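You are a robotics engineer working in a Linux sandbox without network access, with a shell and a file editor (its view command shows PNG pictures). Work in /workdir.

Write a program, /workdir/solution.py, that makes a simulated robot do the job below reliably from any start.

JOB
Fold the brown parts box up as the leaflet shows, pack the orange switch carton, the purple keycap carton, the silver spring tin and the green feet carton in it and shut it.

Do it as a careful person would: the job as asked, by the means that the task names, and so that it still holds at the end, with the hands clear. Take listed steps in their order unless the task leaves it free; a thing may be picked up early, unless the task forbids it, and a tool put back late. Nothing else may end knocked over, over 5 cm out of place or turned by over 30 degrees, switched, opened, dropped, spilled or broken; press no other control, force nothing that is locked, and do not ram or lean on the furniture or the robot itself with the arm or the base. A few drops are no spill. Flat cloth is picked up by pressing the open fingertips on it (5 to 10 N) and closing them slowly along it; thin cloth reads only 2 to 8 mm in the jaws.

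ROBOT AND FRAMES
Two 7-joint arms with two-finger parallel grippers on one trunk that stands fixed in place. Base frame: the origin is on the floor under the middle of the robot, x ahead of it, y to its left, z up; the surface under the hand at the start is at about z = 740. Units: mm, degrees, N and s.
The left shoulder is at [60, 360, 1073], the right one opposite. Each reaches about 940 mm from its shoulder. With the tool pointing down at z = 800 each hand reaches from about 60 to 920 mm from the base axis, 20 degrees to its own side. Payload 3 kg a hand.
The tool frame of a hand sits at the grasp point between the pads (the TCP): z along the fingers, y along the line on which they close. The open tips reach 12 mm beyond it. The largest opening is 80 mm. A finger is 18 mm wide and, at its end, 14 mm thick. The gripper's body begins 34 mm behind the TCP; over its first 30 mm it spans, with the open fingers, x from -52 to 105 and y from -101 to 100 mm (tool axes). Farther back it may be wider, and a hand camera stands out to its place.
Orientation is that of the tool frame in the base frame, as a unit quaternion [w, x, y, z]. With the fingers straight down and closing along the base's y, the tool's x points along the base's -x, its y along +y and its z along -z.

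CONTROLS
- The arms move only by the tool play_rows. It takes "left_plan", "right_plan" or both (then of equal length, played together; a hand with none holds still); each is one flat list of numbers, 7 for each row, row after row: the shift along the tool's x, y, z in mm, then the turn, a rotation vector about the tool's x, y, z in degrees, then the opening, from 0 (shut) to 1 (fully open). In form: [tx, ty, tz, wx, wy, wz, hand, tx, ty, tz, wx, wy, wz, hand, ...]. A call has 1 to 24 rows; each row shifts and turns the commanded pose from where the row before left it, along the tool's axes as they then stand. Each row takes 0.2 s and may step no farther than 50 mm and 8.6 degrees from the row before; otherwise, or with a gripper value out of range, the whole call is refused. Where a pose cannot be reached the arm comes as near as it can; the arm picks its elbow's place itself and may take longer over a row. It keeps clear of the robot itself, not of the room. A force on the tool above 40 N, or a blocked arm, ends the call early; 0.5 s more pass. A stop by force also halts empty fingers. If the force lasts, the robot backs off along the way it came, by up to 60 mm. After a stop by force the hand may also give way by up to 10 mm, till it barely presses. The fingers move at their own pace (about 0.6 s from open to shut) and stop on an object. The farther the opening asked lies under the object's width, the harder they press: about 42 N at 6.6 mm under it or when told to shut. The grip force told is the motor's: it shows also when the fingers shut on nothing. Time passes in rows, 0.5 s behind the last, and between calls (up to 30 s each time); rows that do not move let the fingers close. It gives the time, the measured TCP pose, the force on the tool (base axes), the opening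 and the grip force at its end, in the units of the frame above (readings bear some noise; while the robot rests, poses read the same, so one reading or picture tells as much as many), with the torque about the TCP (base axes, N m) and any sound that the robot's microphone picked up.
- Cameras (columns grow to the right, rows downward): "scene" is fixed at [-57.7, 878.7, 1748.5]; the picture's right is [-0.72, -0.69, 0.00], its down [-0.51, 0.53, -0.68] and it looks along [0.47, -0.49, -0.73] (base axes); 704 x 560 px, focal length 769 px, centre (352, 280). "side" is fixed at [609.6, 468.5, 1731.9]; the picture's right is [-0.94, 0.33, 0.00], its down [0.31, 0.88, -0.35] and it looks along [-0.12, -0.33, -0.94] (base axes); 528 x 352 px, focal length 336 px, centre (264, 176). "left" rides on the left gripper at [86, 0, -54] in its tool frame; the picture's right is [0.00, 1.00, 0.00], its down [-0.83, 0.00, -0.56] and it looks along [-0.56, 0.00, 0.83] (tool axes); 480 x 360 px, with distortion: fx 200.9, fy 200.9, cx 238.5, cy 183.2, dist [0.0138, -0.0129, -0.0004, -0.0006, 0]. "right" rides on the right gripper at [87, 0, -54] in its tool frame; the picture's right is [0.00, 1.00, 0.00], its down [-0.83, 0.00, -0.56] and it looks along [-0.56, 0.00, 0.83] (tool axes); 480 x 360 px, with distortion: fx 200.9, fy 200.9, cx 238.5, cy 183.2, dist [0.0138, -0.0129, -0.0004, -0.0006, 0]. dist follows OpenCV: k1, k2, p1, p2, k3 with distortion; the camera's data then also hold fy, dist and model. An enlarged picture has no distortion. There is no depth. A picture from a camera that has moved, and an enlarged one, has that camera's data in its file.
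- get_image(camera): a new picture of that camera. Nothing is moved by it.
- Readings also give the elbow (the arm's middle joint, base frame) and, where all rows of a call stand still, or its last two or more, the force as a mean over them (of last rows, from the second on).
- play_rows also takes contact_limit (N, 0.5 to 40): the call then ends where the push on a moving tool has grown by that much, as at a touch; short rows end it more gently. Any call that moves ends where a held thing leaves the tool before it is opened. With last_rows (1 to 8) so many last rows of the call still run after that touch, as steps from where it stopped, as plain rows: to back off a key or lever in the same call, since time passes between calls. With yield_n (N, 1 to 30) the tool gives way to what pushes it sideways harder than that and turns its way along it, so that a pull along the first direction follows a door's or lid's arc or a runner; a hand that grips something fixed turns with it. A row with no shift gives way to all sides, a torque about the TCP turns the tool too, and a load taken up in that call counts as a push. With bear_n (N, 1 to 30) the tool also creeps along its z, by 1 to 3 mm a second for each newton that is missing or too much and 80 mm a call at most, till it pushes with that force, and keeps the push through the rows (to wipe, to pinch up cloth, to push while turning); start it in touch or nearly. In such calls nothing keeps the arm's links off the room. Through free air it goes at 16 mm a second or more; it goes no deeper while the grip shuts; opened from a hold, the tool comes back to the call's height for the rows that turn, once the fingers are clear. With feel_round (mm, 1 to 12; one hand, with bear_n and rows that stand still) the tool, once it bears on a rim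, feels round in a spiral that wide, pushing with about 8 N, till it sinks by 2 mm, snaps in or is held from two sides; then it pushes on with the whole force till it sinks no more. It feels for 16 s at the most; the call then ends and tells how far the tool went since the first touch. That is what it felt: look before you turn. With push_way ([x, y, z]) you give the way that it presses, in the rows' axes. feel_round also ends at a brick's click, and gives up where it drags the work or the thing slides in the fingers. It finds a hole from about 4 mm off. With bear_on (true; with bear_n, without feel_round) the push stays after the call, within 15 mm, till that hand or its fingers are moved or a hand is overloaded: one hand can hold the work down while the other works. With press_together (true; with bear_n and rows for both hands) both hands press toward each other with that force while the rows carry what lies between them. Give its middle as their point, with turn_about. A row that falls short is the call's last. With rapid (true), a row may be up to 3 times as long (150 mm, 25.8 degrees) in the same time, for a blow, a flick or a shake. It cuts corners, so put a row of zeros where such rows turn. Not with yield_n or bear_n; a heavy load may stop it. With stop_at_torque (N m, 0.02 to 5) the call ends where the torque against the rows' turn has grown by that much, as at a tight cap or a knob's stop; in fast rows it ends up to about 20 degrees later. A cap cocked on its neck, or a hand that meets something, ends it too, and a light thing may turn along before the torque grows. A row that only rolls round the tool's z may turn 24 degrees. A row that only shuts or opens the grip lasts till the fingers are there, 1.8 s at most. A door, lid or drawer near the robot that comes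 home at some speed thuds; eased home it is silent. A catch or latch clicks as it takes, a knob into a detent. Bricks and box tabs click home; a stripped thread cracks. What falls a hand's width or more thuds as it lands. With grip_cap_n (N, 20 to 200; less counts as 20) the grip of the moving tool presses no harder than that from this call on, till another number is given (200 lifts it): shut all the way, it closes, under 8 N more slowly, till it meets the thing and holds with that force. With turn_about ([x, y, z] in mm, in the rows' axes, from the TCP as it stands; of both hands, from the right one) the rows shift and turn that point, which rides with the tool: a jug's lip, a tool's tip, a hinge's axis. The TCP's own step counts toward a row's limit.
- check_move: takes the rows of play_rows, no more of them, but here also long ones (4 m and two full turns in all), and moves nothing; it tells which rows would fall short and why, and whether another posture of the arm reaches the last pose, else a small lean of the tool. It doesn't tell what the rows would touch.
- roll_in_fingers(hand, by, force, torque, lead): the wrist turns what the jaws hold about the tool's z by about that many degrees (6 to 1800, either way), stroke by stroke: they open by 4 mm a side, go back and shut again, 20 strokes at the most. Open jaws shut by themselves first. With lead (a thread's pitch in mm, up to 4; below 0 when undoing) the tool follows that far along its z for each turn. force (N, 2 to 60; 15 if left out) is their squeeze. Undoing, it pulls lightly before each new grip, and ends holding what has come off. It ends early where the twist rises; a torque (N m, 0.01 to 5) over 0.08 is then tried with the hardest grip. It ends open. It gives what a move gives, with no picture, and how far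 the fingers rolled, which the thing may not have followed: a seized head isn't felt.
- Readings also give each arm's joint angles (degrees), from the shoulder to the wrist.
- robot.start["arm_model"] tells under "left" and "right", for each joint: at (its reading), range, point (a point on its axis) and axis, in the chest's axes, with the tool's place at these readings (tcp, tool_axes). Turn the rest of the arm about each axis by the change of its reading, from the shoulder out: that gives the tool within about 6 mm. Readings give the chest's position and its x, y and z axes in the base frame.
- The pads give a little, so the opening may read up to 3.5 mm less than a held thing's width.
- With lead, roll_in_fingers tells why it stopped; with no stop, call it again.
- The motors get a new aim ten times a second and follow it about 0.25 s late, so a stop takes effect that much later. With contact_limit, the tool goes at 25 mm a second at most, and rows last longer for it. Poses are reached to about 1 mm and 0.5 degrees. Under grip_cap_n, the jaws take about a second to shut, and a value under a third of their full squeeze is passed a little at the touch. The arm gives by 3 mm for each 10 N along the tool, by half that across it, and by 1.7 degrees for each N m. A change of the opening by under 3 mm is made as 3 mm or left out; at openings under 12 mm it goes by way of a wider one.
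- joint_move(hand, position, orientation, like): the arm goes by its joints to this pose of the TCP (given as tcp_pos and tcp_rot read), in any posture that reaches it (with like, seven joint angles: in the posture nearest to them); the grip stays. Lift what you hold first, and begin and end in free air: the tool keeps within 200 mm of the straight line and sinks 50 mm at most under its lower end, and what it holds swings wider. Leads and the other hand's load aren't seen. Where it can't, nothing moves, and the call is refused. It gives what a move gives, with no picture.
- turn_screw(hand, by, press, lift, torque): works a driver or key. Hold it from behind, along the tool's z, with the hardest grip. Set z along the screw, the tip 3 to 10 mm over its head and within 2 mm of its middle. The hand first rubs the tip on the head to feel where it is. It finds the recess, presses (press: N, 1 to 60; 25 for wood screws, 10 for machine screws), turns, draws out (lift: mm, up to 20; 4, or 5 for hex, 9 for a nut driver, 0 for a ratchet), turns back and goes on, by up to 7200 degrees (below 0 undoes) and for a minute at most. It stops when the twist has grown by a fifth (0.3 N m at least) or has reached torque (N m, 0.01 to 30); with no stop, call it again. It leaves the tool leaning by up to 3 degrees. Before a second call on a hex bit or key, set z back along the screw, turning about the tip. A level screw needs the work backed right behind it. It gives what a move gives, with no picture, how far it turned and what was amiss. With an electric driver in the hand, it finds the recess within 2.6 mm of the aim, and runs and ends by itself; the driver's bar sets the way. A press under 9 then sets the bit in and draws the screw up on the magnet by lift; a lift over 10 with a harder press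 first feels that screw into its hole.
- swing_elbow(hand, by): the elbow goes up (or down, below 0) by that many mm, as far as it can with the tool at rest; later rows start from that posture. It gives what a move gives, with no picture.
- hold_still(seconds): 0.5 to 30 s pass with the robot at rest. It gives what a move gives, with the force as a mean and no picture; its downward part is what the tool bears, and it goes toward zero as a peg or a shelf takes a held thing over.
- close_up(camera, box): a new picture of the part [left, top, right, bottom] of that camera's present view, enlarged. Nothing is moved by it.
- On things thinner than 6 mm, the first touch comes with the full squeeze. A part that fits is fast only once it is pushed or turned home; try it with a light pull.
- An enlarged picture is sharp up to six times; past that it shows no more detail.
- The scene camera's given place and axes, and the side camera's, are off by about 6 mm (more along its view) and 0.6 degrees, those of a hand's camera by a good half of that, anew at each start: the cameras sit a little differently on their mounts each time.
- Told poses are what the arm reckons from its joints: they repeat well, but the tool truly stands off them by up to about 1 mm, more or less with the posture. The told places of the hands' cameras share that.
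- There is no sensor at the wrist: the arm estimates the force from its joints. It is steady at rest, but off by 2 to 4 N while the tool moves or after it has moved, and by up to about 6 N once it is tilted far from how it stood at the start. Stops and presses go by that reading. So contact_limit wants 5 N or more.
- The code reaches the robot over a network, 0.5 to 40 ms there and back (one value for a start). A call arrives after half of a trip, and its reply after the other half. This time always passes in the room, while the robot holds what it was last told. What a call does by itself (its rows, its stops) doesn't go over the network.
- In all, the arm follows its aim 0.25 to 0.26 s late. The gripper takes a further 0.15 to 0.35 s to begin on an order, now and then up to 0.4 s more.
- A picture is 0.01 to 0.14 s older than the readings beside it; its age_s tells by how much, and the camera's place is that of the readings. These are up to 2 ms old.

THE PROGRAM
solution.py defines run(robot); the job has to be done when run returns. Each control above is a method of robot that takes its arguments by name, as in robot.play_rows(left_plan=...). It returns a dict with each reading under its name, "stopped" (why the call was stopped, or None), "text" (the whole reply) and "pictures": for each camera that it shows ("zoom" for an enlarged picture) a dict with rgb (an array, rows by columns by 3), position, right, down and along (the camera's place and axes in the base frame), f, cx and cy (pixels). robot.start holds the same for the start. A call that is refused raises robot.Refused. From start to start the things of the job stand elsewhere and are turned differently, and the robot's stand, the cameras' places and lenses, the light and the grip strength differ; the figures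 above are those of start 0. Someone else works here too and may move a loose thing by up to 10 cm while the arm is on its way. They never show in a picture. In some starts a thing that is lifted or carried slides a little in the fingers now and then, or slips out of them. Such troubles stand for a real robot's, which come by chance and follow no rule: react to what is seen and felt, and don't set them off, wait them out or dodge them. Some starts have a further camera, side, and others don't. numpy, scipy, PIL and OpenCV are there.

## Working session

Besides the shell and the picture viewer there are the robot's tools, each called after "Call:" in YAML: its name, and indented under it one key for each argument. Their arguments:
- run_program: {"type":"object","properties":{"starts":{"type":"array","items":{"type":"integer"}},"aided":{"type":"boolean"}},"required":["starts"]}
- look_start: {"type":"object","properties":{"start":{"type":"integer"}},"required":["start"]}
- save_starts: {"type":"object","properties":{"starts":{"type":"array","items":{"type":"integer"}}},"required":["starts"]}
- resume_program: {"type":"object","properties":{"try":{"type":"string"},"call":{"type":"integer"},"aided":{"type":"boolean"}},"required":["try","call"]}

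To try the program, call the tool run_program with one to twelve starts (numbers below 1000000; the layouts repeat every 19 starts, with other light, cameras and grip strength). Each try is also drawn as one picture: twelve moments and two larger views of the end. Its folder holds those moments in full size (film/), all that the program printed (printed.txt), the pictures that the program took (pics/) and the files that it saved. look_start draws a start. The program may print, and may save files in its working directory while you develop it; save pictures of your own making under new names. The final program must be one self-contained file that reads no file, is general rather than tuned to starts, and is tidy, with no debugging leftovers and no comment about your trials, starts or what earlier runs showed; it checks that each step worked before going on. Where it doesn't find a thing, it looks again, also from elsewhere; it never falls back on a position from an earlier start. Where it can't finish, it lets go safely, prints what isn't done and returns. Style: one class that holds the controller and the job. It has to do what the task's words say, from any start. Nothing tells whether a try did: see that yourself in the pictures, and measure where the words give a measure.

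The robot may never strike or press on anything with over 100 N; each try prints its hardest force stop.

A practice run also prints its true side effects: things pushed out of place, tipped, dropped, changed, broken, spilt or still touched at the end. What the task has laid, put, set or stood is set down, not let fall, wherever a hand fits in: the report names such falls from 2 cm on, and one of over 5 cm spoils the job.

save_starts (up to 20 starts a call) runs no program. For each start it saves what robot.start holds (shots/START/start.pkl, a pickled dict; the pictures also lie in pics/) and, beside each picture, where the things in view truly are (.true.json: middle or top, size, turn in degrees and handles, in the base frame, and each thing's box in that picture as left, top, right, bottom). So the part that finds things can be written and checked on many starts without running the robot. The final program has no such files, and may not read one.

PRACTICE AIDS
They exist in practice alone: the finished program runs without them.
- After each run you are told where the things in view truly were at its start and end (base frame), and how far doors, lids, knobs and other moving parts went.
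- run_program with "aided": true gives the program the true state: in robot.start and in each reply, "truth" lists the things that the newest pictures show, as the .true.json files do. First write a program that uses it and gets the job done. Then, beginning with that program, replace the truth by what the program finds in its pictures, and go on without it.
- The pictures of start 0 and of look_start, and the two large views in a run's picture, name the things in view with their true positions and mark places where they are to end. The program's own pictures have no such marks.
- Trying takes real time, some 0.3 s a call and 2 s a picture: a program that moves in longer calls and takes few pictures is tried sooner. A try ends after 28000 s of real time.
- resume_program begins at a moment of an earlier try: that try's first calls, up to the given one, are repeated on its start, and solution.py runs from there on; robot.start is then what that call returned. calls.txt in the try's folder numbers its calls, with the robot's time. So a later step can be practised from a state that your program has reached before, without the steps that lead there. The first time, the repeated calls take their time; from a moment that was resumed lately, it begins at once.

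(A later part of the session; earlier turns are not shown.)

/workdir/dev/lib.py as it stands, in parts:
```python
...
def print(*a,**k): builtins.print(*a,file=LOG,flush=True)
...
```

```bash
cd /workdir; cat dev/kin.py dev/lib.py dev/prims.py
```

```text
import numpy as np
from scipy.spatial.transform import Rotation as Rot
from scipy.spatial import cKDTree
class Arm:
    def __init__(s,m,chest=(0,0,1073)):
        s.at=np.array(m['at']);s.rng=np.array(m['range']);s.P=np.array(m['point'])+chest;s.A=np.array(m['axis']);s.A/=np.linalg.norm(s.A,axis=1)[:,None]
        s.tcp=np.array(m['tcp'])+chest;u,_,v=np.linalg.svd(np.array(m['tool_axes']).T);s.R=u@v
    def fk(s,q):
        R=np.eye(3);t=np.zeros(3);P=[];A=[]
        Rs=Rot.from_rotvec(s.A*np.radians(np.array(q)-s.at)[:,None]).as_matrix()
        for i in range(7):
            P.append(R@s.P[i]+t);A.append(R@s.A[i])
            t=t+R@(s.P[i]-Rs[i]@s.P[i]);R=R@Rs[i]
        return R@s.tcp+t,R@s.R,np.array(P),np.array(A)
    def ik(s,p,R,q,n=60):
        q=np.array(q,float)
        for k in range(n):
            t,Q,P,A=s.fk(q);e=np.r_[(p-t)/300,Rot.from_matrix(R@Q.T).as_rotvec()]
            if np.abs(e).max()<2e-4: break
            J=np.c_[np.cross(A,t-P)/300,A].T
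            m=np.minimum(q-s.rng[:,0],s.rng[:,1]-q);W=np.clip(m/15,.02,1)
            dq=W*(J.T@np.linalg.solve((J*W)@J.T+1e-4*np.eye(6),e))
            dq*=min(1,.2/np.abs(dq).max());q=np.clip(q+np.degrees(dq),s.rng[:,0],s.rng[:,1])
        return q,np.abs(e).max()*300
def boxpts(lo,hi,d=8):
    g=[np.linspace(a,b,max(2,int((b-a)/d)+2)) for a,b in zip(lo,hi)]
    G=np.stack(np.meshgrid(*g,indexing='ij'),-1).reshape(-1,3)
    return G[((G==lo)|(G==hi)).any(1)]
def cyl(r,z0,z1,d=10):
    a=np.linspace(0,2*np.pi,int(6.3*r/d),endpoint=False)
    return np.array([(r*np.cos(t),r*np.sin(t),z) for t in a for z in np.linspace(z0,z1,int((z1-z0)/d)+2)])
BODY=np.vstack([boxpts((-18,-94,-44),(18,94,-34)),boxpts((-21,-101,-112),(21,101,-42)),boxpts((-52,-16,-80),(-21,16,-44)),
  boxpts((-12,-12,-12),(12,12,12))@Rot.from_euler('y',-34,degrees=True).as_matrix().T+(89,0,-61),boxpts((21,-5,-88),(80,5,-68)),
  cyl(32,-110,-85),cyl(45,-265,-108),boxpts((-28,30,-148),(28,88,-108))])
def handpts(o):
    f=np.vstack([boxpts((-8.7,0,-5.5),(8.7,13.5,12),5),boxpts((-10.5,0,-34),(10.5,25,-22),6),boxpts((-9.5,0,-22),(9.5,19,-5.5),6)])+(0,40*o,0)
    return np.vstack([f,f*(1,-1,1),BODY])
def spheres(arm,q,o):
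    t,R,P,A=arm.fk(q)
    H=handpts(o)@R.T+t
    w=P[5];f=t-207*R[:,2];e=P[3]
    e2=w+(A[4]*((e-w)@A[4]))
    C=[(w+(f-w)*k,52) for k in(0,.5,1)]+[(w+A[5]*k,50) for k in(-45,45)]+[(w+(e2-w)*k,68) for k in np.linspace(.1,1,10)]+[(e,85)]+[(e+(P[0]-e)*k,75) for k in np.linspace(0,1,6)]
    return H,np.array([c for c,r in C]),np.array([r for c,r in C])
def gap(a,b):
    Ha,Ca,ra=a;Hb,Cb,rb=b;ta,tb=cKDTree(Ha),cKDTree(Hb)
    return min(ta.query(Hb,distance_upper_bound=200)[0].min(),(ta.query(Cb)[0]-rb).min(),(tb.query(Ca)[0]-ra).min(),(np.linalg.norm(Ca[:,None]-Cb,axis=2)-ra[:,None]-rb).min())
ARM={'left': {'at': [8.84, 12.05, 4.58, 106.19, -1.08, 61.79, 13.89], 'range': [[-164.0, 164.0], [-99.0, 99.0], [-164.0, 164.0], [6.0, 174.0], [-164.0, 164.0], [-33.0, 179.0], [-209.0, 119.0]], 'point': [[60.0, 360.0, 0.0], [60.0, 360.0, 0.0], [125.2, 349.9, 309.0], [203.6, 331.0, 291.9], [570.5, 242.3, 183.1], [570.5, 242.3, 183.1], [655.9, 221.2, 76.1]], 'axis': [[0.0, 0.0, -1.0], [0.1538, 0.9881, 0.0], [-0.2063, 0.0321, -0.978], [0.2304, 0.973, -0.0167], [-0.8558, 0.2107, 0.4725], [0.239, 0.971, -0.0001], [-0.0002, 0.0001, 1.0]], 'slides': [False, False, False, False, False, False, False], 'tcp': [656.0, 221.2, -23.9], 'tool_axes': [[-1.0, -0.001, -0.0002], [-0.001, 1.0, -0.0001], [0.0002, -0.0001, -1.0]]}, 'right': {'at': [-1.28, 2.49, 0.05, 126.99, -0.03, 50.49, -1.23], 'range': [[-164.0, 164.0], [-99.0, 99.0], [-164.0, 164.0], [6.0, 174.0], [-164.0, 164.0], [-33.0, 179.0], [-209.0, 119.0]], 'point': [[60.0, -360.0, 0.0], [60.0, -360.0, 0.0], [73.8, -360.3, 315.7], [156.2, -362.1, 312.1], [504.9, -369.5, 131.6], [504.9, -369.5, 131.6], [592.9, -371.4, 24.6]], 'axis': [[0.0, 0.0, 1.0], [0.0223, 0.9998, 0.0], [0.0435, -0.001, 0.9991], [0.0214, 0.9998, 0.0], [0.7716, -0.0165, -0.6359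], [0.0211, 0.9998, -0.0003], [0.0005, -0.0003, -1.0]], 'slides': [False, False, False, False, False, False, False], 'tcp': [593.0, -371.4, -75.4], 'tool_axes': [[-1.0, -0.0005, -0.0005], [-0.0005, 1.0, -0.0003], [0.0005, -0.0003, -1.0]]}}
import numpy as np, cv2, json
from scipy.spatial.transform import Rotation as Rot, Slerp
np.set_printoptions(precision=1,suppress=True,linewidth=200)
import builtins
LOG=open('log.txt','w')
def print(*a,**k): builtins.print(*a,file=LOG,flush=True)
def V(*a): return np.array(a,float)
def unit(v): v=np.asarray(v,float); return v/np.linalg.norm(v)
def rot(axis,deg): return Rot.from_rotvec(unit(axis)*np.radians(deg)).as_matrix()
X,Y,Z=np.eye(3)
DOWN=np.diag([-1.,1,-1])
def q2m(q): return Rot.from_quat([q[1],q[2],q[3],q[0]]).as_matrix()
def m2q(R): x,y,z,w=Rot.from_matrix(R).as_quat(); return [float(w),float(x),float(y),float(z)]
def tool(cam_az,lean_az=0,lean=0):
    """camera side (tool x) towards azimuth cam_az; the body leans by `lean` towards azimuth lean_az"""
    R=rot(Z,cam_az-180)@DOWN
    return rot(rot(Z,lean_az)@Y,lean)@R
class Dev:
    def __init__(s,robot):
        s.r=robot; s.last=robot.start; s.cmd={}; s.open={}
        for h in('left','right'): s.sync(h); s.open[h]=min(1,max(0,s.last[h+'_gripper_width']/80))
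        s.c=None; s.n=0
    def meas(s,h): return np.array(s.last[h+'_tcp_pos'],float),q2m(s.last[h+'_tcp_rot'])
    def sync(s,h): s.cmd[h]=s.meas(h)
    def force(s,h): return np.array(s.last[h+'_wrist_force'])
    def call(s,name,**k):
        r=getattr(s.r,name)(**k); s.n+=1
        s.last={**s.last,**r}; return r
    def dense(s,h,way,step=40,turn=7):
        p,R=s.cmd[h]; o=s.open[h]; out=[]
        for w in way:
            q,Q=np.array(w[0],float),w[1]; o=w[2] if len(w)>2 and w[2] is not None else o
            rv=Rot.from_matrix(R.T@Q).as_rotvec()
            n=max(1,int(np.ceil(max(np.linalg.norm(q-p)/step,np.degrees(np.linalg.norm(rv))/turn)-1e-6)))
            for i in range(1,n+1): out.append((p+(q-p)*i/n,R@Rot.from_rotvec(rv*i/n).as_matrix(),o))
            p,R=q,Q
        return out
    def rows(s,h,poses):
        p,R=s.cmd[h]; out=[]
        for q,Q,o in poses:
            out+=[*(R.T@(q-p)),*np.degrees(Rot.from_matrix(R.T@Q).as_rotvec()),o]; p,R=q,Q
        return [round(float(v),4) for v in out]
    def play(s,ways,step=40,turn=7,say=None,**k):
        D={h:s.dense(h,w,step,turn) for h,w in ways.items()}
        n=max(map(len,D.values()))
        for h in D: D[h]+= [D[h][-1]]*(n-len(D[h]))
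        for i in range(0,n,24):
            r=s.call('play_rows',**{h+'_plan':s.rows(h,D[h][i:i+24]) for h in D},**k)
            for h in D:
                e=D[h][i:i+24][-1]; s.cmd[h]=e[:2]; s.open[h]=e[2]
            for key in r:
                if 'out of reach' in key: print('   SHORT',key[:5],r[key]); raise RuntimeError('short')
            if r['stopped'] or 'bear_n' in k or 'yield_n' in k:
                if r['stopped']: print('   STOP',r['stopped'][:110])
                for h in D: s.sync(h)
                if r['stopped']: raise RuntimeError('stopped')
        if say is not None:
            for h in D: s.say(h,say)
            extra=[l for l in r['text'].split('\n') if not l.startswith(('time','left_','right_','chest','left joints','right joints','stop'))]
            if extra: print('   ',extra)
        return r
    def go(s,h,p=None,R=None,o=None,**k):
        return s.play({h:[(s.cmd[h][0] if p is None else p,s.cmd[h][1] if R is None else R,o)]},**k)
    def jm(s,h,p,R,like=None):
        k={} if like is None else {'like':[float(v) for v in like]}
        r=s.call('joint_move',hand=h,position=[float(v) for v in p],orientation=m2q(R),**k); s.sync(h); return r
    def say(s,h,t=''):
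        p,R=s.meas(h); e=np.degrees(np.linalg.norm(Rot.from_matrix(R.T@s.cmd[h][1]).as_rotvec()))
        loc=f' loc {s.B.T@(p-s.c)} Fl {s.B.T@s.force(h)}' if s.c is not None else f' F {s.force(h)}'
        print(f"#{s.n} {t} {h[0]} p {p} err {p-s.cmd[h][0]} {e:.1f}{loc} w {s.last[h+'_gripper_width']} q {np.round(s.last[h+'_joint angles']).astype(int)}")
    def truth(s,r=None):
        return {t['name'].replace('brown parts box ','') or 'lost':t for t in (r or s.last).get('truth',[])}
    def box_from_truth(s):
        b=s.truth()['brown parts box']; s.c=V(*b['centre'][:2],740); s.yaw=b['yaw']; s.B=rot(Z,b['yaw'])
    def W(s,*p): return s.c+s.B@np.array(p,float).ravel()
    def angles(s,t=''):
        T=s.truth(); b=T.get('brown parts box',{})
        print(f'#{s.n} {t} ANG',b.get('centre'),b.get('yaw'),b.get('tilt'),' '.join(f"{''.join(w[0] for w in k.split()) if ' ' in k else k}={v['now']:.0f}" for k,v in sorted(T.items()) if 'now' in v))
    def snap(s,t='',cam='scene',at=None,size=200):
        if at is None: at=s.W(0,0,30)
        c=s.r.start['pictures'].get(cam) if s.r.start.get('pictures') else None
        if c is None or cam in('left','right'):
            if not hasattr(s,'cams'): s.cams={}
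            if cam not in s.cams or cam in('left','right'): s.cams[cam]=s.call('get_image',camera=cam)['pictures'][cam]
            c=s.cams[cam]
        d=at-c['position']; z=d@c['along']; u=d@c['right']/z*c['f']+c['cx']; v=d@c['down']/z*c['f']+c['cy']; w=size/z*c['f']
        H,Wd=c['rgb'].shape[:2]
        r=s.call('close_up',camera=cam,box=[int(max(0,u-w)),int(max(0,v-w*H/Wd)),int(min(Wd,u+w)),int(min(H,v+w*H/Wd))])
        s.angles(t); return r
    def T(s,cam_az,lean_az=0,lean=0): return s.B@tool(cam_az,lean_az,lean)
    def tip(s,h,p,R,off=(0,0,12),o=None): return (s.W(p)-R@np.array(off,float),R,o)
    def still(s,h,n=2,say=None): return s.play({h:[s.cmd[h]]*n},say=say)
    def press(s,h,p,R,o=0,depth=6,z=3):
        """put the lowest fingertip corner on the card at p and press"""
        low=max(-(R@V(x,y,12))[2] for x in(-8.5,8.5) for y in(-13.5-40*o,13.5+40*o))
        q=s.W(p[0],p[1],0)-R@V(0,0,12); q[2]=740+z+low
        s.play({h:[(q+70*Z,R,o),(q+4*Z,R,o)]})
        s.go(h,q-0.5*Z,step=1); s.go(h,q-depth*Z,step=2,say='pressed')
def dirv(az): return V(np.cos(np.radians(az)),np.sin(np.radians(az)),0)
TIPS=np.array([(x,y,11.6) for x in(-8.5,8.5) for y in(-13,13)])
class P(Dev):
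    def __init__(s,robot):
        super().__init__(robot); s.arms={h:Arm(ARM[h]) for h in ARM}; s.mingap=999
    def call(s,name,**k):
        r=super().call(name,**k)
        if name in('play_rows','joint_move'):
            H=[handpts(s.open[h])@s.meas(h)[1].T+s.meas(h)[0] for h in('left','right')]
            g=cKDTree(H[0]).query(H[1],distance_upper_bound=50)[0].min()
            if g<12: print(f'   #{s.n} GAP {g:.0f}')
        return r
    def play(s,ways,**k):
        r=super().play(ways,**k)
        for h in ways:
            p,R=s.meas(h); e=np.degrees(np.linalg.norm(Rot.from_matrix(R.T@s.cmd[h][1]).as_rotvec())); dp=p-s.cmd[h][0]
            if e>2 or np.linalg.norm(dp[:2])>4 or not -4<dp[2]<14: s.say(h,'OFF')
        return r
    def see(s,t='',cam='scene',size=170,at=(0,0,20),update=True):
        s.snap(t,cam,s.W(at),size)
        if update and 'brown parts box' in s.truth():
            b=s.truth()['brown parts box']
            if np.hypot(*(V(*b['centre'][:2])-s.c[:2]))>1.4 or abs(b['yaw']-s.yaw)>.6: s.box_from_truth()
    def rise(s,h,z=88):
        p,R=s.cmd[h]; s.play({h:[(V(p[0],p[1],max(p[2],740+z)),R)]})
    def park(s,h):
        s.rise(h); sg=1 if h=='left' else -1
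        s.play({h:[(V(500,s.c[1]+sg*300,930),s.cmd[h][1])]})
    def over(s,h,pose,z=88):
        s.rise(h,z); s.play({h:[(V(pose[0][0],pose[0][1],740+z),pose[1],pose[2])]})
    def hold(s,h,p,R,o=0,depth=9):
        low=max(-(R@V(x,y,12))[2] for x in(-8.5,8.5) for y in(-13.5-40*o,13.5+40*o))
        q=s.W(p[0],p[1],0)-R@V(0,0,12); q[2]=743+low
        s.over(h,(q,R,o)); s.go(h,q+4*Z); s.go(h,q-0.5*Z,step=1); s.go(h,q-depth*Z,step=2,say='hold')
    def drag(s,h,c,yaw,at=(0,30),cam=270):
        s.hold(h,at,s.T(cam),1,depth=7); p,R=s.cmd[h]; l=s.B.T@(p-s.c); Rl=s.B.T@R
        s.c=V(*c,740); s.yaw=yaw; s.B=rot(Z,yaw)
        s.go(h,s.W(l),s.B@Rl,step=10,turn=3); s.go(h,s.cmd[h][0]+12*Z,step=3); s.rise(h)
    def lift(s,h,hinge,az,L,cam,top=70,pre=3.5,o=1):
        R=s.T(cam,az,3); u=dirv(az); sg=np.sign((s.B.T@R)[:,1]@u); c=(0,40*o*sg,11.4); H=V(*hinge,1.5)
        def at(x,z): return s.tip(h,H+u*x+(z-1.5)*Z,R,c,o)
        def arc(r,a): return at(r*np.cos(np.radians(a)),1.5+r*np.sin(np.radians(a)))
        s.over(h,at(L+7,0)); s.play({h:[at(L+7,4)]}); s.play({h:[at(L+7,-.3),at(L-pre,.3)]},step=1)
        s.play({h:[arc(L-pre,b) for b in range(2,41,3)]+[arc(L-pre-(b-40)/6,b) for b in range(43,top+1,3)]},step=3)
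        s.play({h:[at(L+10,L)]},step=8)
    def crease_pose(s,h,hinge,az,r,a,R):
        u=dirv(az); t=u*np.cos(np.radians(a))+Z*np.sin(np.radians(a)); n=u*np.sin(np.radians(a))-Z*np.cos(np.radians(a))
        C=TIPS@(s.B.T@R).T; m=C.mean(0)
        return (s.W(V(*hinge,1.5)+t*r+n*(1.5-((C-m)@n).min())-m),R,0)
    def crease(s,h,hinge,az,r,peak,cam,lean=25,start=35):
        R=s.T(cam,az,lean); f=lambda a,r=r: s.crease_pose(h,hinge,az,r,a,R)
        e=f(start); e0=(e[0]+s.B@dirv(az)*25,R,0)
        s.over(h,e0); s.play({h:[e0]})
        s.play({h:[e]+[f(a) for a in np.linspace(start,peak,int((peak-start)/6))]},step=5)
        s.snap(f'peak {peak}',at=s.W(*hinge,20),size=150)
        s.play({h:[f(a) for a in np.linspace(peak,70,12)]},step=6); s.rise(h)
    def ear_pose(s,h,sx,sy,a,R,r=42,z=22):
        t=V(-sx*np.sin(np.radians(a)),sy*np.cos(np.radians(a)),0); n=V(sx*np.cos(np.radians(a)),sy*np.sin(np.radians(a)),0)
        C=TIPS@(s.B.T@R).T; m=C.mean(0)
        return (s.W(V(sx*96.5,sy*58,z)+t*r+n*(1.5-((C-m)@n).min())-m),R,0)
    def ear(s,h,sx,sy,peak,R,**k):
        f=lambda a: s.ear_pose(h,sx,sy,a,R,**k)
        s.over(h,f(-20)); s.play({h:[f(-20)]})
        s.play({h:[f(a) for a in np.linspace(-20,peak,30)]},step=6)
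        s.snap(f'peak {peak}',at=s.W(sx*80,sy*50,20),size=150)
        s.play({h:[f(a) for a in np.linspace(peak,70,12)]},step=8); s.rise(h)
```

```bash
cd /workdir; cat dev/prims2.py dev/prims3.py; cat dev/e19.py; cat b.sh lg.sh
```

```text
def cs(a): return np.cos(np.radians(a)),np.sin(np.radians(a))
class Q(P):
    LOW={'left':-15,'right':137}
    def split(s,h,R):
        """azimuth (in the arm's continuous range) and lean rotation vector"""
        ax=np.cross(-Z,R[:,2]); n=np.linalg.norm(ax); rv=ax/n*np.arctan2(n,-R[2,2]) if n>1e-9 else V(0,0,0)
        x=Rot.from_rotvec(-rv).apply(R[:,0]); az=np.degrees(np.arctan2(x[1],x[0]))
        return (az-s.LOW[h]+30)%360+s.LOW[h]-30,rv
    def route(s,h,pose,z=88):
        p,R=s.cmd[h]; q,Qr=pose[:2]; o=pose[2] if len(pose)>2 else None
        a=V(p[0],p[1],max(p[2],740+z)); b=V(q[0],q[1],max(q[2],740+z))
        (a0,l0),(a1,l1)=s.split(h,R),s.split(h,Qr)
        n=max(1,int(np.ceil(max(np.linalg.norm(b-a)/45,(abs(a1-a0)+np.degrees(np.linalg.norm(l1-l0)))/8))))
        way=[(a,R,None)] if a[2]>p[2]+1 else []
        for t in np.linspace(0,1,n+1)[1:]:
            way.append((a+(b-a)*t,Rot.from_rotvec(l0+(l1-l0)*t).as_matrix()@tool(a0+(a1-a0)*t),o))
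        return way
    def over(s,h,pose,z=88): s.play({h:s.route(h,pose,z)},step=46,turn=8.2)
    def park(s,h):
        s.over(h,(V(480,s.c[1]+(330 if h=='left' else -400),940),tool(180)))
    def wait(s,t): s.call('hold_still',seconds=t)
    def ang(s,t='',cam='side'):
        s.call('get_image',camera=cam); s.angles(t)
    def padpose(s,h,hinge,az,cam):
        u=dirv(az); sg=np.sign((s.B.T@s.T(cam))[:,1]@u); H=V(*hinge,0)
        def at(x,z,lean=2.5,o=1): return s.tip(h,H+u*x+z*Z,s.T(cam,az,lean),(0,40*o*sg,12),o)
        return at
    def raise_edge(s,h,at,L,pre=5.5,top=70,z=88,o=1):
        s.over(h,at(L+6,0),z); s.play({h:[at(L+6,5)]}); s.play({h:[at(L+6,-1.5)]},step=1)
        zc=-1.5+s.meas(h)[0][2]-s.cmd[h][0][2]
        s.play({h:[at(L+6,zc-1),at(L-pre,zc-1)]},step=1,say=f'preload zc={zc:.1f}')
        rad=lambda a: np.interp(a,[0,12,40,70],[L-pre,L-pre,L-pre,L-pre-4])
        s.play({h:[at(L-pre,zc+1),at(L-pre,zc+3)]+[at(rad(a)*cs(a)[0],zc+rad(a)*cs(a)[1],2.5,np.interp(a,[40,70],[1,o])) for a in [*range(7,41,3),*range(43,top+1,3)]]},step=5)
    def crease(s,h,at,r,peak,dwell=8,start=75,lean=18):
        arc=lambda a,n=1.5: at(r*cs(a)[0]+n*cs(a)[1],1.5+r*cs(a)[1]-n*cs(a)[0],np.interp(a,[60,100],[2.5,lean]) if start>70 else lean)
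        s.play({h:[arc(a) for a in np.linspace(start,peak,int((peak-start)/6))]},step=6)
        s.ang(f'peak {peak}'); s.wait(dwell)
        s.play({h:[arc(a) for a in np.linspace(peak,65,10)]},step=10); s.rise(h)
    def hold_floor(s,h,sx,X=60,lean=12):
        s.hold(h,(sx*X,0),s.T(0 if sx>0 else 180,0 if sx>0 else 180,lean),.6,depth=10)
    def pinch(s,h,sx,Y=0,lean=0,cam=270,z=24,press=0):
        R=s.T(cam,90,lean); f=lambda z,o: s.tip(h,(sx*96.5,Y,z),R,(0,0,12),o)
        s.over(h,f(z,.6)); s.play({h:[f(z,.6)]},step=25); s.play({h:[f(z,0)]})
        if press: s.play({h:[f(z-press,0)]},step=1.5)
        s.say(h,'pinch')
    def release(s,h,o=.6):
        p,R=s.meas(h); s.play({h:[(p,R,0)]}); s.play({h:[(p,R,o)]}); s.rise(h)
    def carry(s,h,c,yaw,xmax,ymin):
        p,R=s.cmd[h]; l=s.B.T@(p-s.c)+3*Z; Rl=s.B.T@R; dy=(yaw-s.yaw+180)%360-180; way=[]
        O=np.array([(sx*x,y,0) for sx in(-1,1) for x,y in((75,264),(133,201),(146,-98),(134,-117),(90,-166))]); mid=V(0,45,0)
        m0=s.W(mid); m1=V(*c,740)+rot(Z,yaw)@mid
        for t in np.linspace(0,1,25):
            B=rot(Z,s.yaw+dy*t); cc=m0+(m1-m0)*t-B@mid; o=O@B.T+cc
            k=min(1,6*t); cc=cc+k*V(-max(0,o[:,0].max()-xmax),max(0,ymin-o[:,1].min()),0)
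            way.append((cc+B@l,B@Rl,0))
        s.play({h:way},step=15,turn=5); s.c=cc; s.yaw=yaw; s.B=B; s.go(h,s.cmd[h][0]-3*Z)
    def ear(s,h,sx,sy,peak,cam,r=42,z=31,dwell=8):
        R=s.T(cam); f=lambda a: s.ear_pose(h,sx,sy,a,R,r,z)
        e=f(0); e0=(e[0]+s.B@V(sx*18,0,0),R,0)
        s.over(h,e0); s.play({h:[e0]})
        s.play({h:[f(a) for a in np.linspace(0,peak,20)]},step=8)
        s.see(f'ear peak {peak}',update=False); s.wait(dwell)
        s.play({h:[f(a) for a in np.linspace(peak,65,8)]},step=10); s.rise(h)
class S(Q):
    def touch(s,p,n,R):
        """closed fingertips against the plane through p (box frame) from the side n"""
        C=TIPS@(s.B.T@R).T; m=C.mean(0)
        return (s.W(p+n*(1.5-((C-m)@n).min())-m),R,0)
    def swing(s,hinge,u,w,r,a,R):
        c,si=cs(a); return s.touch(hinge+r*(u*c+w*si),u*si-w*c,R)
    def crease2(s,h,hinge,az,L,r,peak,cam=None,lean=20,dwell=8,back=65):
        R=s.T(az if cam is None else cam,az,lean); u=dirv(az); H=V(*hinge,1.5); f=lambda a: s.swing(H,u,Z,r,a,R)
        e0=s.touch(H+u*(L+6)+6*Z,u,R)
        s.over(h,e0); s.play({h:[e0]})
        s.play({h:[s.touch(H+u*(L-6)+8*Z,u,R)]+[s.swing(H,u,Z,np.interp(a,[25,60],[L-7,r]),a,R) for a in np.linspace(25,peak,int((peak-25)/7))]},step=6)
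        s.ang(f'peak {peak}'); s.wait(dwell)
        s.play({h:[f(a) for a in np.linspace(peak,back,10)]},step=10); s.rise(h)
    def pinch2(s,h,sx,Y=0,tilt=75,cam=270,r=24,press=4):
        R=s.T(cam,90-90*sx,90-tilt); f=lambda r,o,dz=0: s.tip(h,(sx*(96.5+r*cs(tilt)[0]),Y,1.5+r*cs(tilt)[1]+dz),R,(0,0,12),o)
        s.over(h,f(r,.6)); s.play({h:[f(r,.6)]},step=25); s.play({h:[f(r,0)]})
        if press: s.play({h:[f(r,0,-press)]},step=1.5)
        s.say(h,'pinch')
    def ear2(s,h,sx,sy,peak,r=44,dwell=8,twist=15):
        def f(a,back=False):
            lean=np.interp(a,[20,70],[12,3]); z=np.interp(a,[20,50,90],[8,13,26]); c,si=cs(86)
            if back: lean,z=3,26
            R=s.T(90-90*sx-sx*sy*twist*np.clip(a/90,0,1),90-90*sx,lean)
            return s.swing(V(sx*(96.5+z*c),sy*58,1.5+z*si),sy*Y,V(-sx*si,0,c),r,a,R)
        e=f(0); e0=(e[0]+s.B@V(sx*14,0,0),e[1],0)
        s.over(h,e0); s.play({h:[e0]})
        s.play({h:[f(a) for a in np.linspace(0,30,5)]},step=8); s.ang('ear 30')
        s.play({h:[f(a) for a in np.linspace(37,65,5)]},step=8); s.ang('ear 65')
        s.play({h:[f(a) for a in np.linspace(72,peak,12)]},step=8)
        s.wait(dwell)
        s.play({h:[f(a,True) for a in np.linspace(peak,65,8)]},step=10); s.rise(h)
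    def expect(s,name,lo,hi):
        T=s.truth()
        if name in T and not lo<=T[name]['now']<=hi: raise RuntimeError(name)
    def raise_edge(s,h,at,L,pre=5.5,z=88,top=58):
        u=unit(at(1,0)[0]-at(0,0)[0])
        s.over(h,at(L+45,0),z); s.play({h:[at(L+6,15),at(L+6,5)]}); s.play({h:[at(L+6,-1.5)]},step=1)
        zc=-1.5+s.meas(h)[0][2]-s.cmd[h][0][2]; F0=s.force(h)@u
        s.play({h:[at(L+6,zc-1),at(L-pre+1,zc-1)]},step=1); e=(s.meas(h)[0]-s.cmd[h][0])@u
        print(f'#{s.n} preload zc={zc:.1f} e={e:.1f} F0 {F0:.1f} F {s.force(h)@u:.1f}')
        r=L-pre+1-np.clip(1.3*(4.8-e),0,4); pt=lambda a,r: (r*cs(a)[0],zc+r*cs(a)[1])
        s.play({h:[at(r,zc-1),at(r,zc-1),at(r,zc+1),at(r,zc+3)]+[at(*pt(a,r)) for a in range(8,41,4)]},step=5); print(f'#{s.n} top1 r={r:.1f} {s.force(h)@u:.1f}')
        s.play({h:[at(L+7,30),at(L+7,6)]},step=8); s.ang('stroke1')
        r=L-pre; s.play({h:[at(L+6,zc+2),at(L,zc+1),at(r,zc+1),at(r,zc+3)]+[at(*pt(a,r)) for a in range(7,top+1,3)]},step=3); print(f'#{s.n} top2 {s.force(h)@u:.1f}')
        s.play({h:[at(L+5,L)]},step=8)
    def resync(s,h):
        Dev.play(s,{h:[(s.cmd[h][0]+(0,0,max(25,828-s.cmd[h][0][2])),s.cmd[h][1])]}); p,R=s.cmd[h]; s.jm(h,p,R,s.last[h+'_joint angles']); s.cmd[h]=(p,R)
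    def ear3(s,h,sx,sy,peak=145,r=39,tilt=83,dwell=8,hgt=32):
        c,si=cs(tilt); t=V(sx*c,0,si); w=V(-sx*si,0,c); H=V(sx*96.5,sy*58,1.5)
        def f(a,o=0,up=0):
            e=sy*Y*cs(a)[0]+w*cs(a)[1]; x=-e; R=s.B@np.c_[x,np.cross(-t,x),-t]
            return s.tip(h,H+e*r+t*(hgt+up),R,(0,0,12),o)
        s.over(h,f(0,.4,35)); s.play({h:[f(0,.4,35),f(0,.4)]},step=25); s.play({h:[f(0)]}); pass
        s.play({h:[f(a) for a in np.linspace(0,peak,21)[1:]]},turn=8)
        s.wait(dwell)
        s.play({h:[f(a) for a in np.linspace(peak,85,9)[1:]]},turn=8); s.play({h:[f(85,.35)]}); s.play({h:[f(85,.35,40)]})
    def grip_side(s,h,sx,Y=0,lean=0,tilt=88,cam=270,r=26,press=0):
        R=s.B@rot(V(0,1,0),sx*(90-tilt))@tool(cam,90,lean); f=lambda r,o,dz=0: s.tip(h,(sx*(96.5+r*cs(tilt)[0]),Y,1.5+r*cs(tilt)[1]+dz),R,(0,0,12),o)
        s.over(h,f(r,.6)); s.play({h:[f(r,.6)]},step=25); s.play({h:[f(r,0)]})
        if press: s.play({h:[f(r,0,-press)]},step=1.5)
    def pitch(s,h,Yh,deg,dwell=8,dz=0):
        p,R=s.cmd[h]; H=s.W(0,Yh,1.5); ax=s.B@X
        f=lambda a: (H+rot(ax,a)@(p-H)+dz*Z*min(1,abs(a)/15),rot(ax,a)@R,0)
        s.play({h:[f(a) for a in np.linspace(0,deg,13)[1:]]},step=20); s.say(h,'pitched'); s.see('pitched',update=False,size=220); s.wait(dwell)
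        s.play({h:[f(a) for a in np.linspace(deg,0,13)[1:]]},step=20)
    def park(s,h):
        s.over(h,(V(400,s.c[1]+(400 if h=='left' else -400),940),tool(180)))
    def strad(s,h,X0,cam,Yi,z,w,lean):
        """inner pad's bottom edge at (Yi,z), opening w"""
        R=s.T(cam,270,lean); sg=np.sign((s.B.T@R)[1,1]); return s.tip(h,(X0,Yi,z),R,(0,sg*w/2,12),w/80)
def run(robot):
    d=S(robot); d.box_from_truth()
    for k in range(3):
        try: d.grip_side('left',-1,10,30,cam=270); d.say('left','grip'); d.pitch('left',-61.5,56); d.see('back'); break
        except RuntimeError: d.say('left','lost'); d.go('left',o=.6); d.resync('left'); d.see('lost')
    h='right'; f=lambda *a: d.strad(h,50,0,*a); w=44
    d.over(h,f(-178,34,w,20)); d.play({h:[f(-178,34,w,20)]})
    for pts in ([(-157,34,w,20),(-134,57,w,20)],[(-113,66,w,20),(-95,71,w,20)],[(-75,73,w,20),(-58,72,w,20)],[(-42,68,w,20),(-31,61,w,20)],[(-24,52,w,20)],[(-24,44,42,16),(-27,36,38,10)],[(-32,29,33,5),(-38,24,27,0)],[(-45,21,20,0),(-50,19,15,0)]):
        d.play({h:[f(*p) for p in pts]},step=5); d.see(str(pts[-1]),update=False,at=(0,-70,30),size=130,cam='side'); print('    ',d.B.T@d.force(h),d.last[h+'_gripper_width'])
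    r=d.play({h:[f(-57.5,19,0,0)]*4},say='shut'); d.wait(3); d.see('shut',update=False,at=(0,-70,30),size=130,cam='side')
    p,R=d.cmd[h]; d.play({h:[(p,R,.5)]}); d.rise(h); d.park(h); d.release('left'); d.park('left'); d.see('end',update=False,size=130)
#!/bin/bash
cat dev/kin.py dev/lib.py dev/prims.py dev/prims2.py dev/prims3.py "$@" > solution.py
#!/bin/bash
d=$(ls -d runs/* | sort -t/ -k2 -n | tail -1); echo $d; cat $d/log.txt; tail -5 $d/printed.txt
```

View /workdir/runs/002_start0/pics/003_zoom.png

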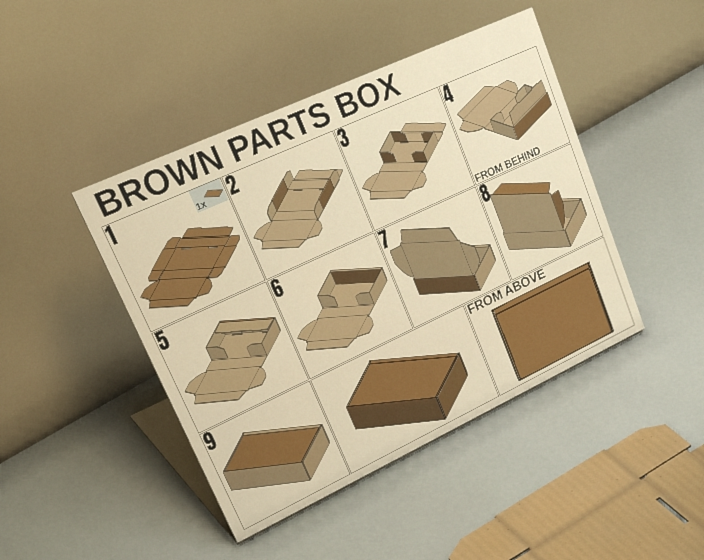

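```bash
cd /workdir; ls runs; for r in 030 031 032 033 034; do d=$(ls -d runs/$r*); echo == $d; cut -c1-220 $d/log.txt; done; ls runs/033_start4 runs/033_start4/pics; cat runs/033_start4/calls.txt | tail -40
```

```text
002_start0
003_start4
004_start4
005_start4
006_start4
007_start4
008_start4
009_start4
010_start4
011_start4
012_start4
013_start4
014_start4
015_start4
016_start4
017_start4
018_start4
019_start4
020_start4
021_start4
022_start4
023_start4
024_start4
025_start4
026_start4
027_start4
028_start4
029_start4
030_start4
031_start4
032_start4
033_start4
034_start4
== runs/030_start4
#5 pitched r p [432.8 100.1 817.1] err [-0.2 -1.1  0.2] 0.4 loc [ 98.9 -61.2  77.1] Fl [-0.9 -0.4  3.4] w 2.7 q [ 99  41 -48 126 -56   6 118]
#7 pitched ANG [462.0, 198.0, 795.0] -91.0 58 bw=-1 fw=57 iw=1 lbe=85 lfe=84 rbe=85 rfe=86 rlw=0 rs=87 wt=1
#10 back ANG [494.0, 199.0, 742.0] -90.0 1 bw=1 fw=31 iw=1 lbe=85 lfe=84 rbe=85 rfe=85 rlw=0 rs=88 wt=1
== runs/031_start4
   SHORT left  row 8 (row 8: joint 4 at its end (1 is at the shoulder); short by 26.0 mm and 6.0 degrees)
== runs/032_start4
   STOP stopped in row 7 (left hand): the held thing left the tool; the commanded pose is now the measured one
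== runs/033_start4
#3 grip l p [510.8 296.4 778.4] err [ 0.8 -0.4  0.5] 0.2 loc [-97.4  16.8  38.4] Fl [ 2.2 -0.  -0.6] w 2.7 q [ 27  32 -20 122  19  59  -8]
#4 pitched l p [445.6 297.  827. ] err [-0.1  0.2  0.9] 0.2 loc [-98.  -48.4  87. ] Fl [ 0.1 -1.5 -0.2] w 1.6 q [-24  18  41 167  32 -31 -20]
#6 pitched ANG [447.0, 196.0, 762.0] -91.0 14 bw=-1 fw=11 iw=1 lbe=85 lfe=85 llw=0 ls=83 rbe=85 rfe=85 wt=1
   STOP stopped in row 12 (left hand): the force on the tool passed its limit at 43 N (the readings are from after the
#8 lost l p [508.5 296.6 799. ] err [0. 0. 0.] 0.0 loc [-97.6  14.5  59. ] Fl [ 2.1 -1.   1.5] w 2.0 q [ 34  27 -26 128  21  53 -10]
#12 lost ANG [489.0, 196.0, 741.0] -90.0 0 bw=0 fw=11 lbe=85 lfe=85 llw=0 ls=78 lid=0 rbe=85 wt=1
#15 grip l p [505. 294. 778.] err [0.  0.2 0.1] 0.3 loc [-98.  16.  38.] Fl [ 1.7 -1.5  1.8] w 2.7 q [ 31  33 -24 123  21  59 -10]
#16 pitched l p [440.2 294.6 826.9] err [-0.5  0.8  0.8] 0.5 loc [-98.6 -48.8  86.9] Fl [-0.3 -0.2  2. ] w 2.7 q [-26  19  45 167  36 -31 -22]
#17 pitched ANG [460.0, 197.0, 792.0] -90.0 54 bw=-1 fw=54 iw=1 lbe=85 lfe=86 llw=0 ls=88 lid=-0 rbe=85 wt=1
#20 back ANG [488.0, 195.0, 742.0] -90.0 1 bw=1 fw=28 iw=1 lbe=85 lfe=85 llw=0 ls=88 lid=-0 rbe=85 wt=1
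#25 (-134, 57, 44, 20) ANG [491.0, 196.0, 741.0] -89.0 0 bw=0 fw=44 iw=4 lbe=85 lfe=85 llw=0 ls=88 rfe=85 rs=80 wt=4
     [ 2.5 -5.8  2.5] 44.1
#27 (-95, 71, 44, 20) ANG [491.0, 196.0, 741.0] -89.0 0 bw=0 fw=67 iw=7 lbe=85 lfe=87 llw=0 ls=88 rfe=85 rs=80 wt=8
     [-1.2 -3.3  1.5] 44.1
#29 (-58, 72, 44, 20) ANG [492.0, 195.0, 741.0] -88.0 0 bw=0 fw=91 iw=8 lbe=85 lfe=93 llw=0 ls=88 rfe=92 rs=80 wt=11
     [ 1.  -5.6  2.7] 43.7
#30 OFF r p [428.1 144.9 805.9] err [-4.1 -0.1  1.1] 0.2 loc [ 50.1 -59.9  65.9] Fl [ 1.  -9.5  4. ] w 43.3 q [ 28  39  29 112 -64  36  13]
#31 (-31, 61, 44, 20) ANG [498.0, 195.0, 742.0] -85.0 0 bw=0 fw=91 iw=13 lbe=85 lfe=111 ls=88 rbe=85 rfe=99 rs=80 wt=47
     [ 1.  -9.5  4. ] 43.3
#32 OFF r p [434.2 145.6 801.9] err [-5.   0.6  6.1] 0.4 loc [ 49.4 -53.8  61.9] Fl [  3.7 -14.7  14.4] w 43.3 q [ 28  40  28 112 -65  36  14]
#33 (-24, 52, 44, 20) ANG [500.0, 196.0, 741.0] -84.0 0 bw=0 fw=92 iw=14 lbe=85 lfe=114 ls=88 rbe=85 rfe=100 rs=83 wt=57
     [  3.7 -14.7  14.4] 43.3
   STOP stopped in row 4 (right hand): the force on the tool passed its limit at 40 N (the readings are from after the
== runs/034_start4
#2 a ANG [501.0, 196.0, 741.0] -86.0 0 bw=0 fw=91 iw=12 lbe=85 lfe=111 ls=88 rbe=85 rfe=98 rs=80 wt=46
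#4 b ANG [501.0, 196.0, 741.0] -86.0 0 bw=0 fw=91 iw=12 lbe=85 lfe=111 ls=88 rbe=85 rfe=98 rs=80 wt=46
#6 c ANG [501.0, 196.0, 741.0] -86.0 0 bw=0 fw=91 iw=12 lbe=85 lfe=111 llw=0 ls=88 rbe=85 rfe=98 rs=80 wt=46
#8 d ANG [501.0, 196.0, 741.0] -86.0 0 bw=0 fw=91 iw=12 lbe=85 lfe=111 ls=88 rbe=85 rfe=98 rs=80 wt=46
left side [-96.3  -0.3   1. ] [-97.3  -0.2  26. ] 87.8
right front ear [101.2 -58.2  26. ] [ 72.5 -53.2  31. ] 98.5
wall top [ -0.2 -60.1  50. ] [  0.  -57.1  53. ] 46.2
left back ear [-97.2  57.9  27. ] [-69.9  61.   27. ] 85.0
inner wall [  0.2 -55.1  55. ] [ -0.4 -34.1  67. ] 12.1
front wall [ -0.3 -61.1   2. ] [ -0.3 -61.1  26. ] 91.4
left front ear [-97.3 -58.4  27. ] [-70.5 -47.2  27. ] 111.2
right side [96.3  0.3  1. ] [100.2   0.   26. ] 80.3
back wall [ 0.3 62.1  1. ] [ 0.  86.2  1. ] 0.0
right back ear [100.3  58.1  26. ] [73.4 61.  30. ] 85.0
runs/033_start4:
calls.txt
film
film.png
log.txt
pics
printed.txt
solution.py

runs/033_start4/pics:
149_zoom.json
149_zoom.png
154_scene.json
154_scene.png
155_zoom.json
155_zoom.png
162_zoom.json
162_zoom.png
167_zoom.json
167_zoom.png
171_zoom.json
171_zoom.png
175_side.json
175_side.png
176_zoom.json
176_zoom.png
178_zoom.json
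178_zoom.png
181_zoom.json
181_zoom.png
183_zoom.json
183_zoom.png
185_zoom.json
185_zoom.png
109 234.3 s play_rows
110 235.8 s play_rows
111 236.7 s play_rows
112 238.7 s play_rows
113 241.8 s play_rows
114 241.8 s close_up
115 244.3 s play_rows
116 246.2 s play_rows
117 247.5 s play_rows
118 250.7 s play_rows
119 250.7 s get_image
120 250.7 s close_up
121 259.2 s hold_still
122 262.4 s play_rows
123 263.9 s play_rows
124 264.6 s play_rows
125 265.4 s joint_move
126 265.4 s close_up
127 266.1 s play_rows
128 267.2 s play_rows
129 268.8 s play_rows
130 272.1 s play_rows
131 272.1 s close_up
132 280.6 s hold_still
133 283.9 s play_rows
134 283.9 s close_up
135 287.2 s play_rows
136 288.1 s play_rows
137 291.0 s play_rows
138 291.0 s get_image
139 291.0 s close_up
140 293.4 s play_rows
141 293.4 s close_up
142 295.7 s play_rows
143 295.7 s close_up
144 297.6 s play_rows
145 297.6 s close_up
146 298.7 s play_rows
147 298.8 s close_up
148 300.1 s play_rows
```

```bash
cd /workdir
cat > tmp/chain.py <<'E'
import numpy as np
from scipy.optimize import fsolve
L=[49.3,6.7,45.5]
def el(t,p0=0):  # elastic part at angle t with earlier plastic set p0
    return min(t-p0,9+.43*t) if t>p0 else t-p0
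def pts(a,r):
    P=[np.array([-61.5,1.5])];t=0
    for ai,l in zip(a,[L[0],L[1],r]):
        t+=ai;P.append(P[-1]+l*np.array([-np.cos(np.radians(t)),np.sin(np.radians(t))]))
    return P,t
for r in (45.5,38,32):
  print('r',r)
  g=np.array([35,5,5.,.1])
  for tot in range(40,271,15):
    def f(v,fix=None):
        a=v[:3];P,t=pts(a,r);n=np.array([np.sin(np.radians(t)),np.cos(np.radians(t))])
        lev=[ (P[3]-P[i])[1]*n[0]-(P[3]-P[i])[0]*n[1] for i in range(3)]
        e=[el(a[0],30)-v[3]*lev[0] if fix is None else a[0]-fix,el(a[1])-v[3]*lev[1],.95*el(a[2])-v[3]*lev[2],sum(a)-tot]
        return e
    v=fsolve(f,g)
    if tot>175 or v[0]>89: v=fsolve(f,v,args=(89,))
    g=v;P,t=pts(v[:3],r);print(tot,v.round(1),P[3].round(1),P[2].round(1))
E
python3 tmp/chain.py
```

```text
r 45.5
40 [35.   2.6  2.4  0. ] [-142.    63.1] [-107.2   33.9]
55 [42.5  6.5  6.   0.1] [-128.3   77.1] [-102.2   39.9]
70 [49.8 10.5  9.7  0.2] [-112.2   87.8] [-96.6  45. ]
85 [56.9 14.6 13.5  0.3] [-94.5  94.5] [-90.6  49.1]
100 [61.4 20.9 17.7  0.3] [-78.1  96.2] [-86.   51.4]
115 [63.2 27.6 24.1  0.4] [-64.4  93.5] [-83.6  52.2]
130 [63.3 35.2 31.5  0.5] [-53.4  87. ] [-82.7  52.2]
145 [60.5 44.  40.5  0.6] [-46.8  77. ] [-84.1  50.9]
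160 [53.2 54.7 52.1  0.7] [-46.2  62.9] [-89.   47.3]
175 [40.9 67.3 66.8  0.8] [-51.4  44.1] [-96.7  40.1]
190 [89.  52.  49.   0.6] [-12.3  47.1] [-57.2  55. ]
205 [89.  59.  57.   0.7] [-15.4  35.1] [-56.7  54.3]
220 [89.  65.9 65.1  0.8] [-21.4  24.4] [-56.3  53.6]
235 [89.  72.5 73.5  0.8] [-29.9  15.6] [-56.   52.9]
250 [89.  78.9 82.1  0.9] [-40.2   9.4] [-55.8  52.2]
265 [89.  85.1 90.9  1. ] [-51.7   6.2] [-55.7  51.5]
r 38
40 [35.3  2.5  2.2  0.1] [-136.2   58.5] [-107.1   34.1]
55 [43.1  6.3  5.6  0.1] [-123.7   71.4] [-101.9   40.3]
70 [50.7 10.2  9.1  0.2] [-109.    81.2] [-96.   45.5]
85 [58.1 14.2 12.7  0.3] [-92.9  87.6] [-89.6  49.8]
100 [63.5 20.3 16.2  0.4] [-77.6  89.7] [-84.2  52.3]
115 [65.6 27.  22.4  0.5] [-65.5  87.5] [-81.6  53.1]
130 [65.5 34.7 29.8  0.5] [-56.3  82.1] [-80.8  53. ]
145 [61.6 44.1 39.3  0.6] [-52.   73.1] [-83.1  51.3]
160 [50.1 56.8 53.1  0.8] [-55.5  58.7] [-91.2  45.7]
175 [29.2 72.9 73.   1. ] [-65.3  35.4] [-103.2   32.1]
190 [89.  52.6 48.4  0.7] [-19.7  48.4] [-57.1  55. ]
205 [89.  59.7 56.3  0.8] [-22.2  38.2] [-56.6  54.3]
220 [89.  66.4 64.6  0.9] [-27.2  29.2] [-56.3  53.6]
235 [89.  72.9 73.1  1. ] [-34.2  21.7] [-56.   52.9]
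250 [89.  79.2 81.8  1.1] [-42.8  16.5] [-55.8  52.2]
265 [89.  85.  91.   1.2] [-52.4  13.6] [-55.7  51.5]
r 32
40 [35.5  2.4  2.1  0.1] [-131.4   54.8] [-106.9   34.2]
55 [43.6  6.1  5.3  0.2] [-119.9   66.9] [-101.5   40.6]
70 [51.7  9.8  8.5  0.3] [-106.2   76.1] [-95.3  46.1]
85 [59.4 13.7 11.9  0.4] [-91.3  82.2] [-88.5  50.3]
100 [65.6 19.3 15.1  0.4] [-76.9  84.6] [-82.5  53.1]
115 [68.2 26.2 20.6  0.5] [-65.8  82.9] [-79.3  53.9]
130 [68.1 34.  27.9  0.6] [-57.9  78.3] [-78.5  53.8]
145 [63.2 44.  37.7  0.7] [-55.5  70.3] [-81.7  51.9]
160 [43.5 60.6 55.9  1. ] [-65.6  52.9] [-95.6  41.9]
175 [10.  81.  84.   1.3] [-78.1  19.6] [-109.9   16.8]
190 [89.  53.4 47.6  0.9] [-25.5  49.3] [-57.1  54.9]
205 [89.  60.4 55.6  1. ] [-27.6  40.7] [-56.6  54.2]
220 [89.  67.1 63.9  1.1] [-31.7  32.9] [-56.2  53.5]
235 [89.  73.5 72.5  1.2] [-37.6  26.6] [-56.   52.8]
250 [89.  79.4 81.6  1.3] [-44.9  22.1] [-55.8  52.1]
265 [89.  85.  91.   1.4] [-52.9  19.6] [-55.7  51.5]/workdir/tmp/chain.py:20: RuntimeWarning: The iteration is not making good progress, as measured by the 
 improvement from the last ten iterations.
  v=fsolve(f,g)
/workdir/tmp/chain.py:20: RuntimeWarning: The iteration is not making good progress, as measured by the 
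 improvement from the last five Jacobian evaluations.
  v=fsolve(f,g)
```

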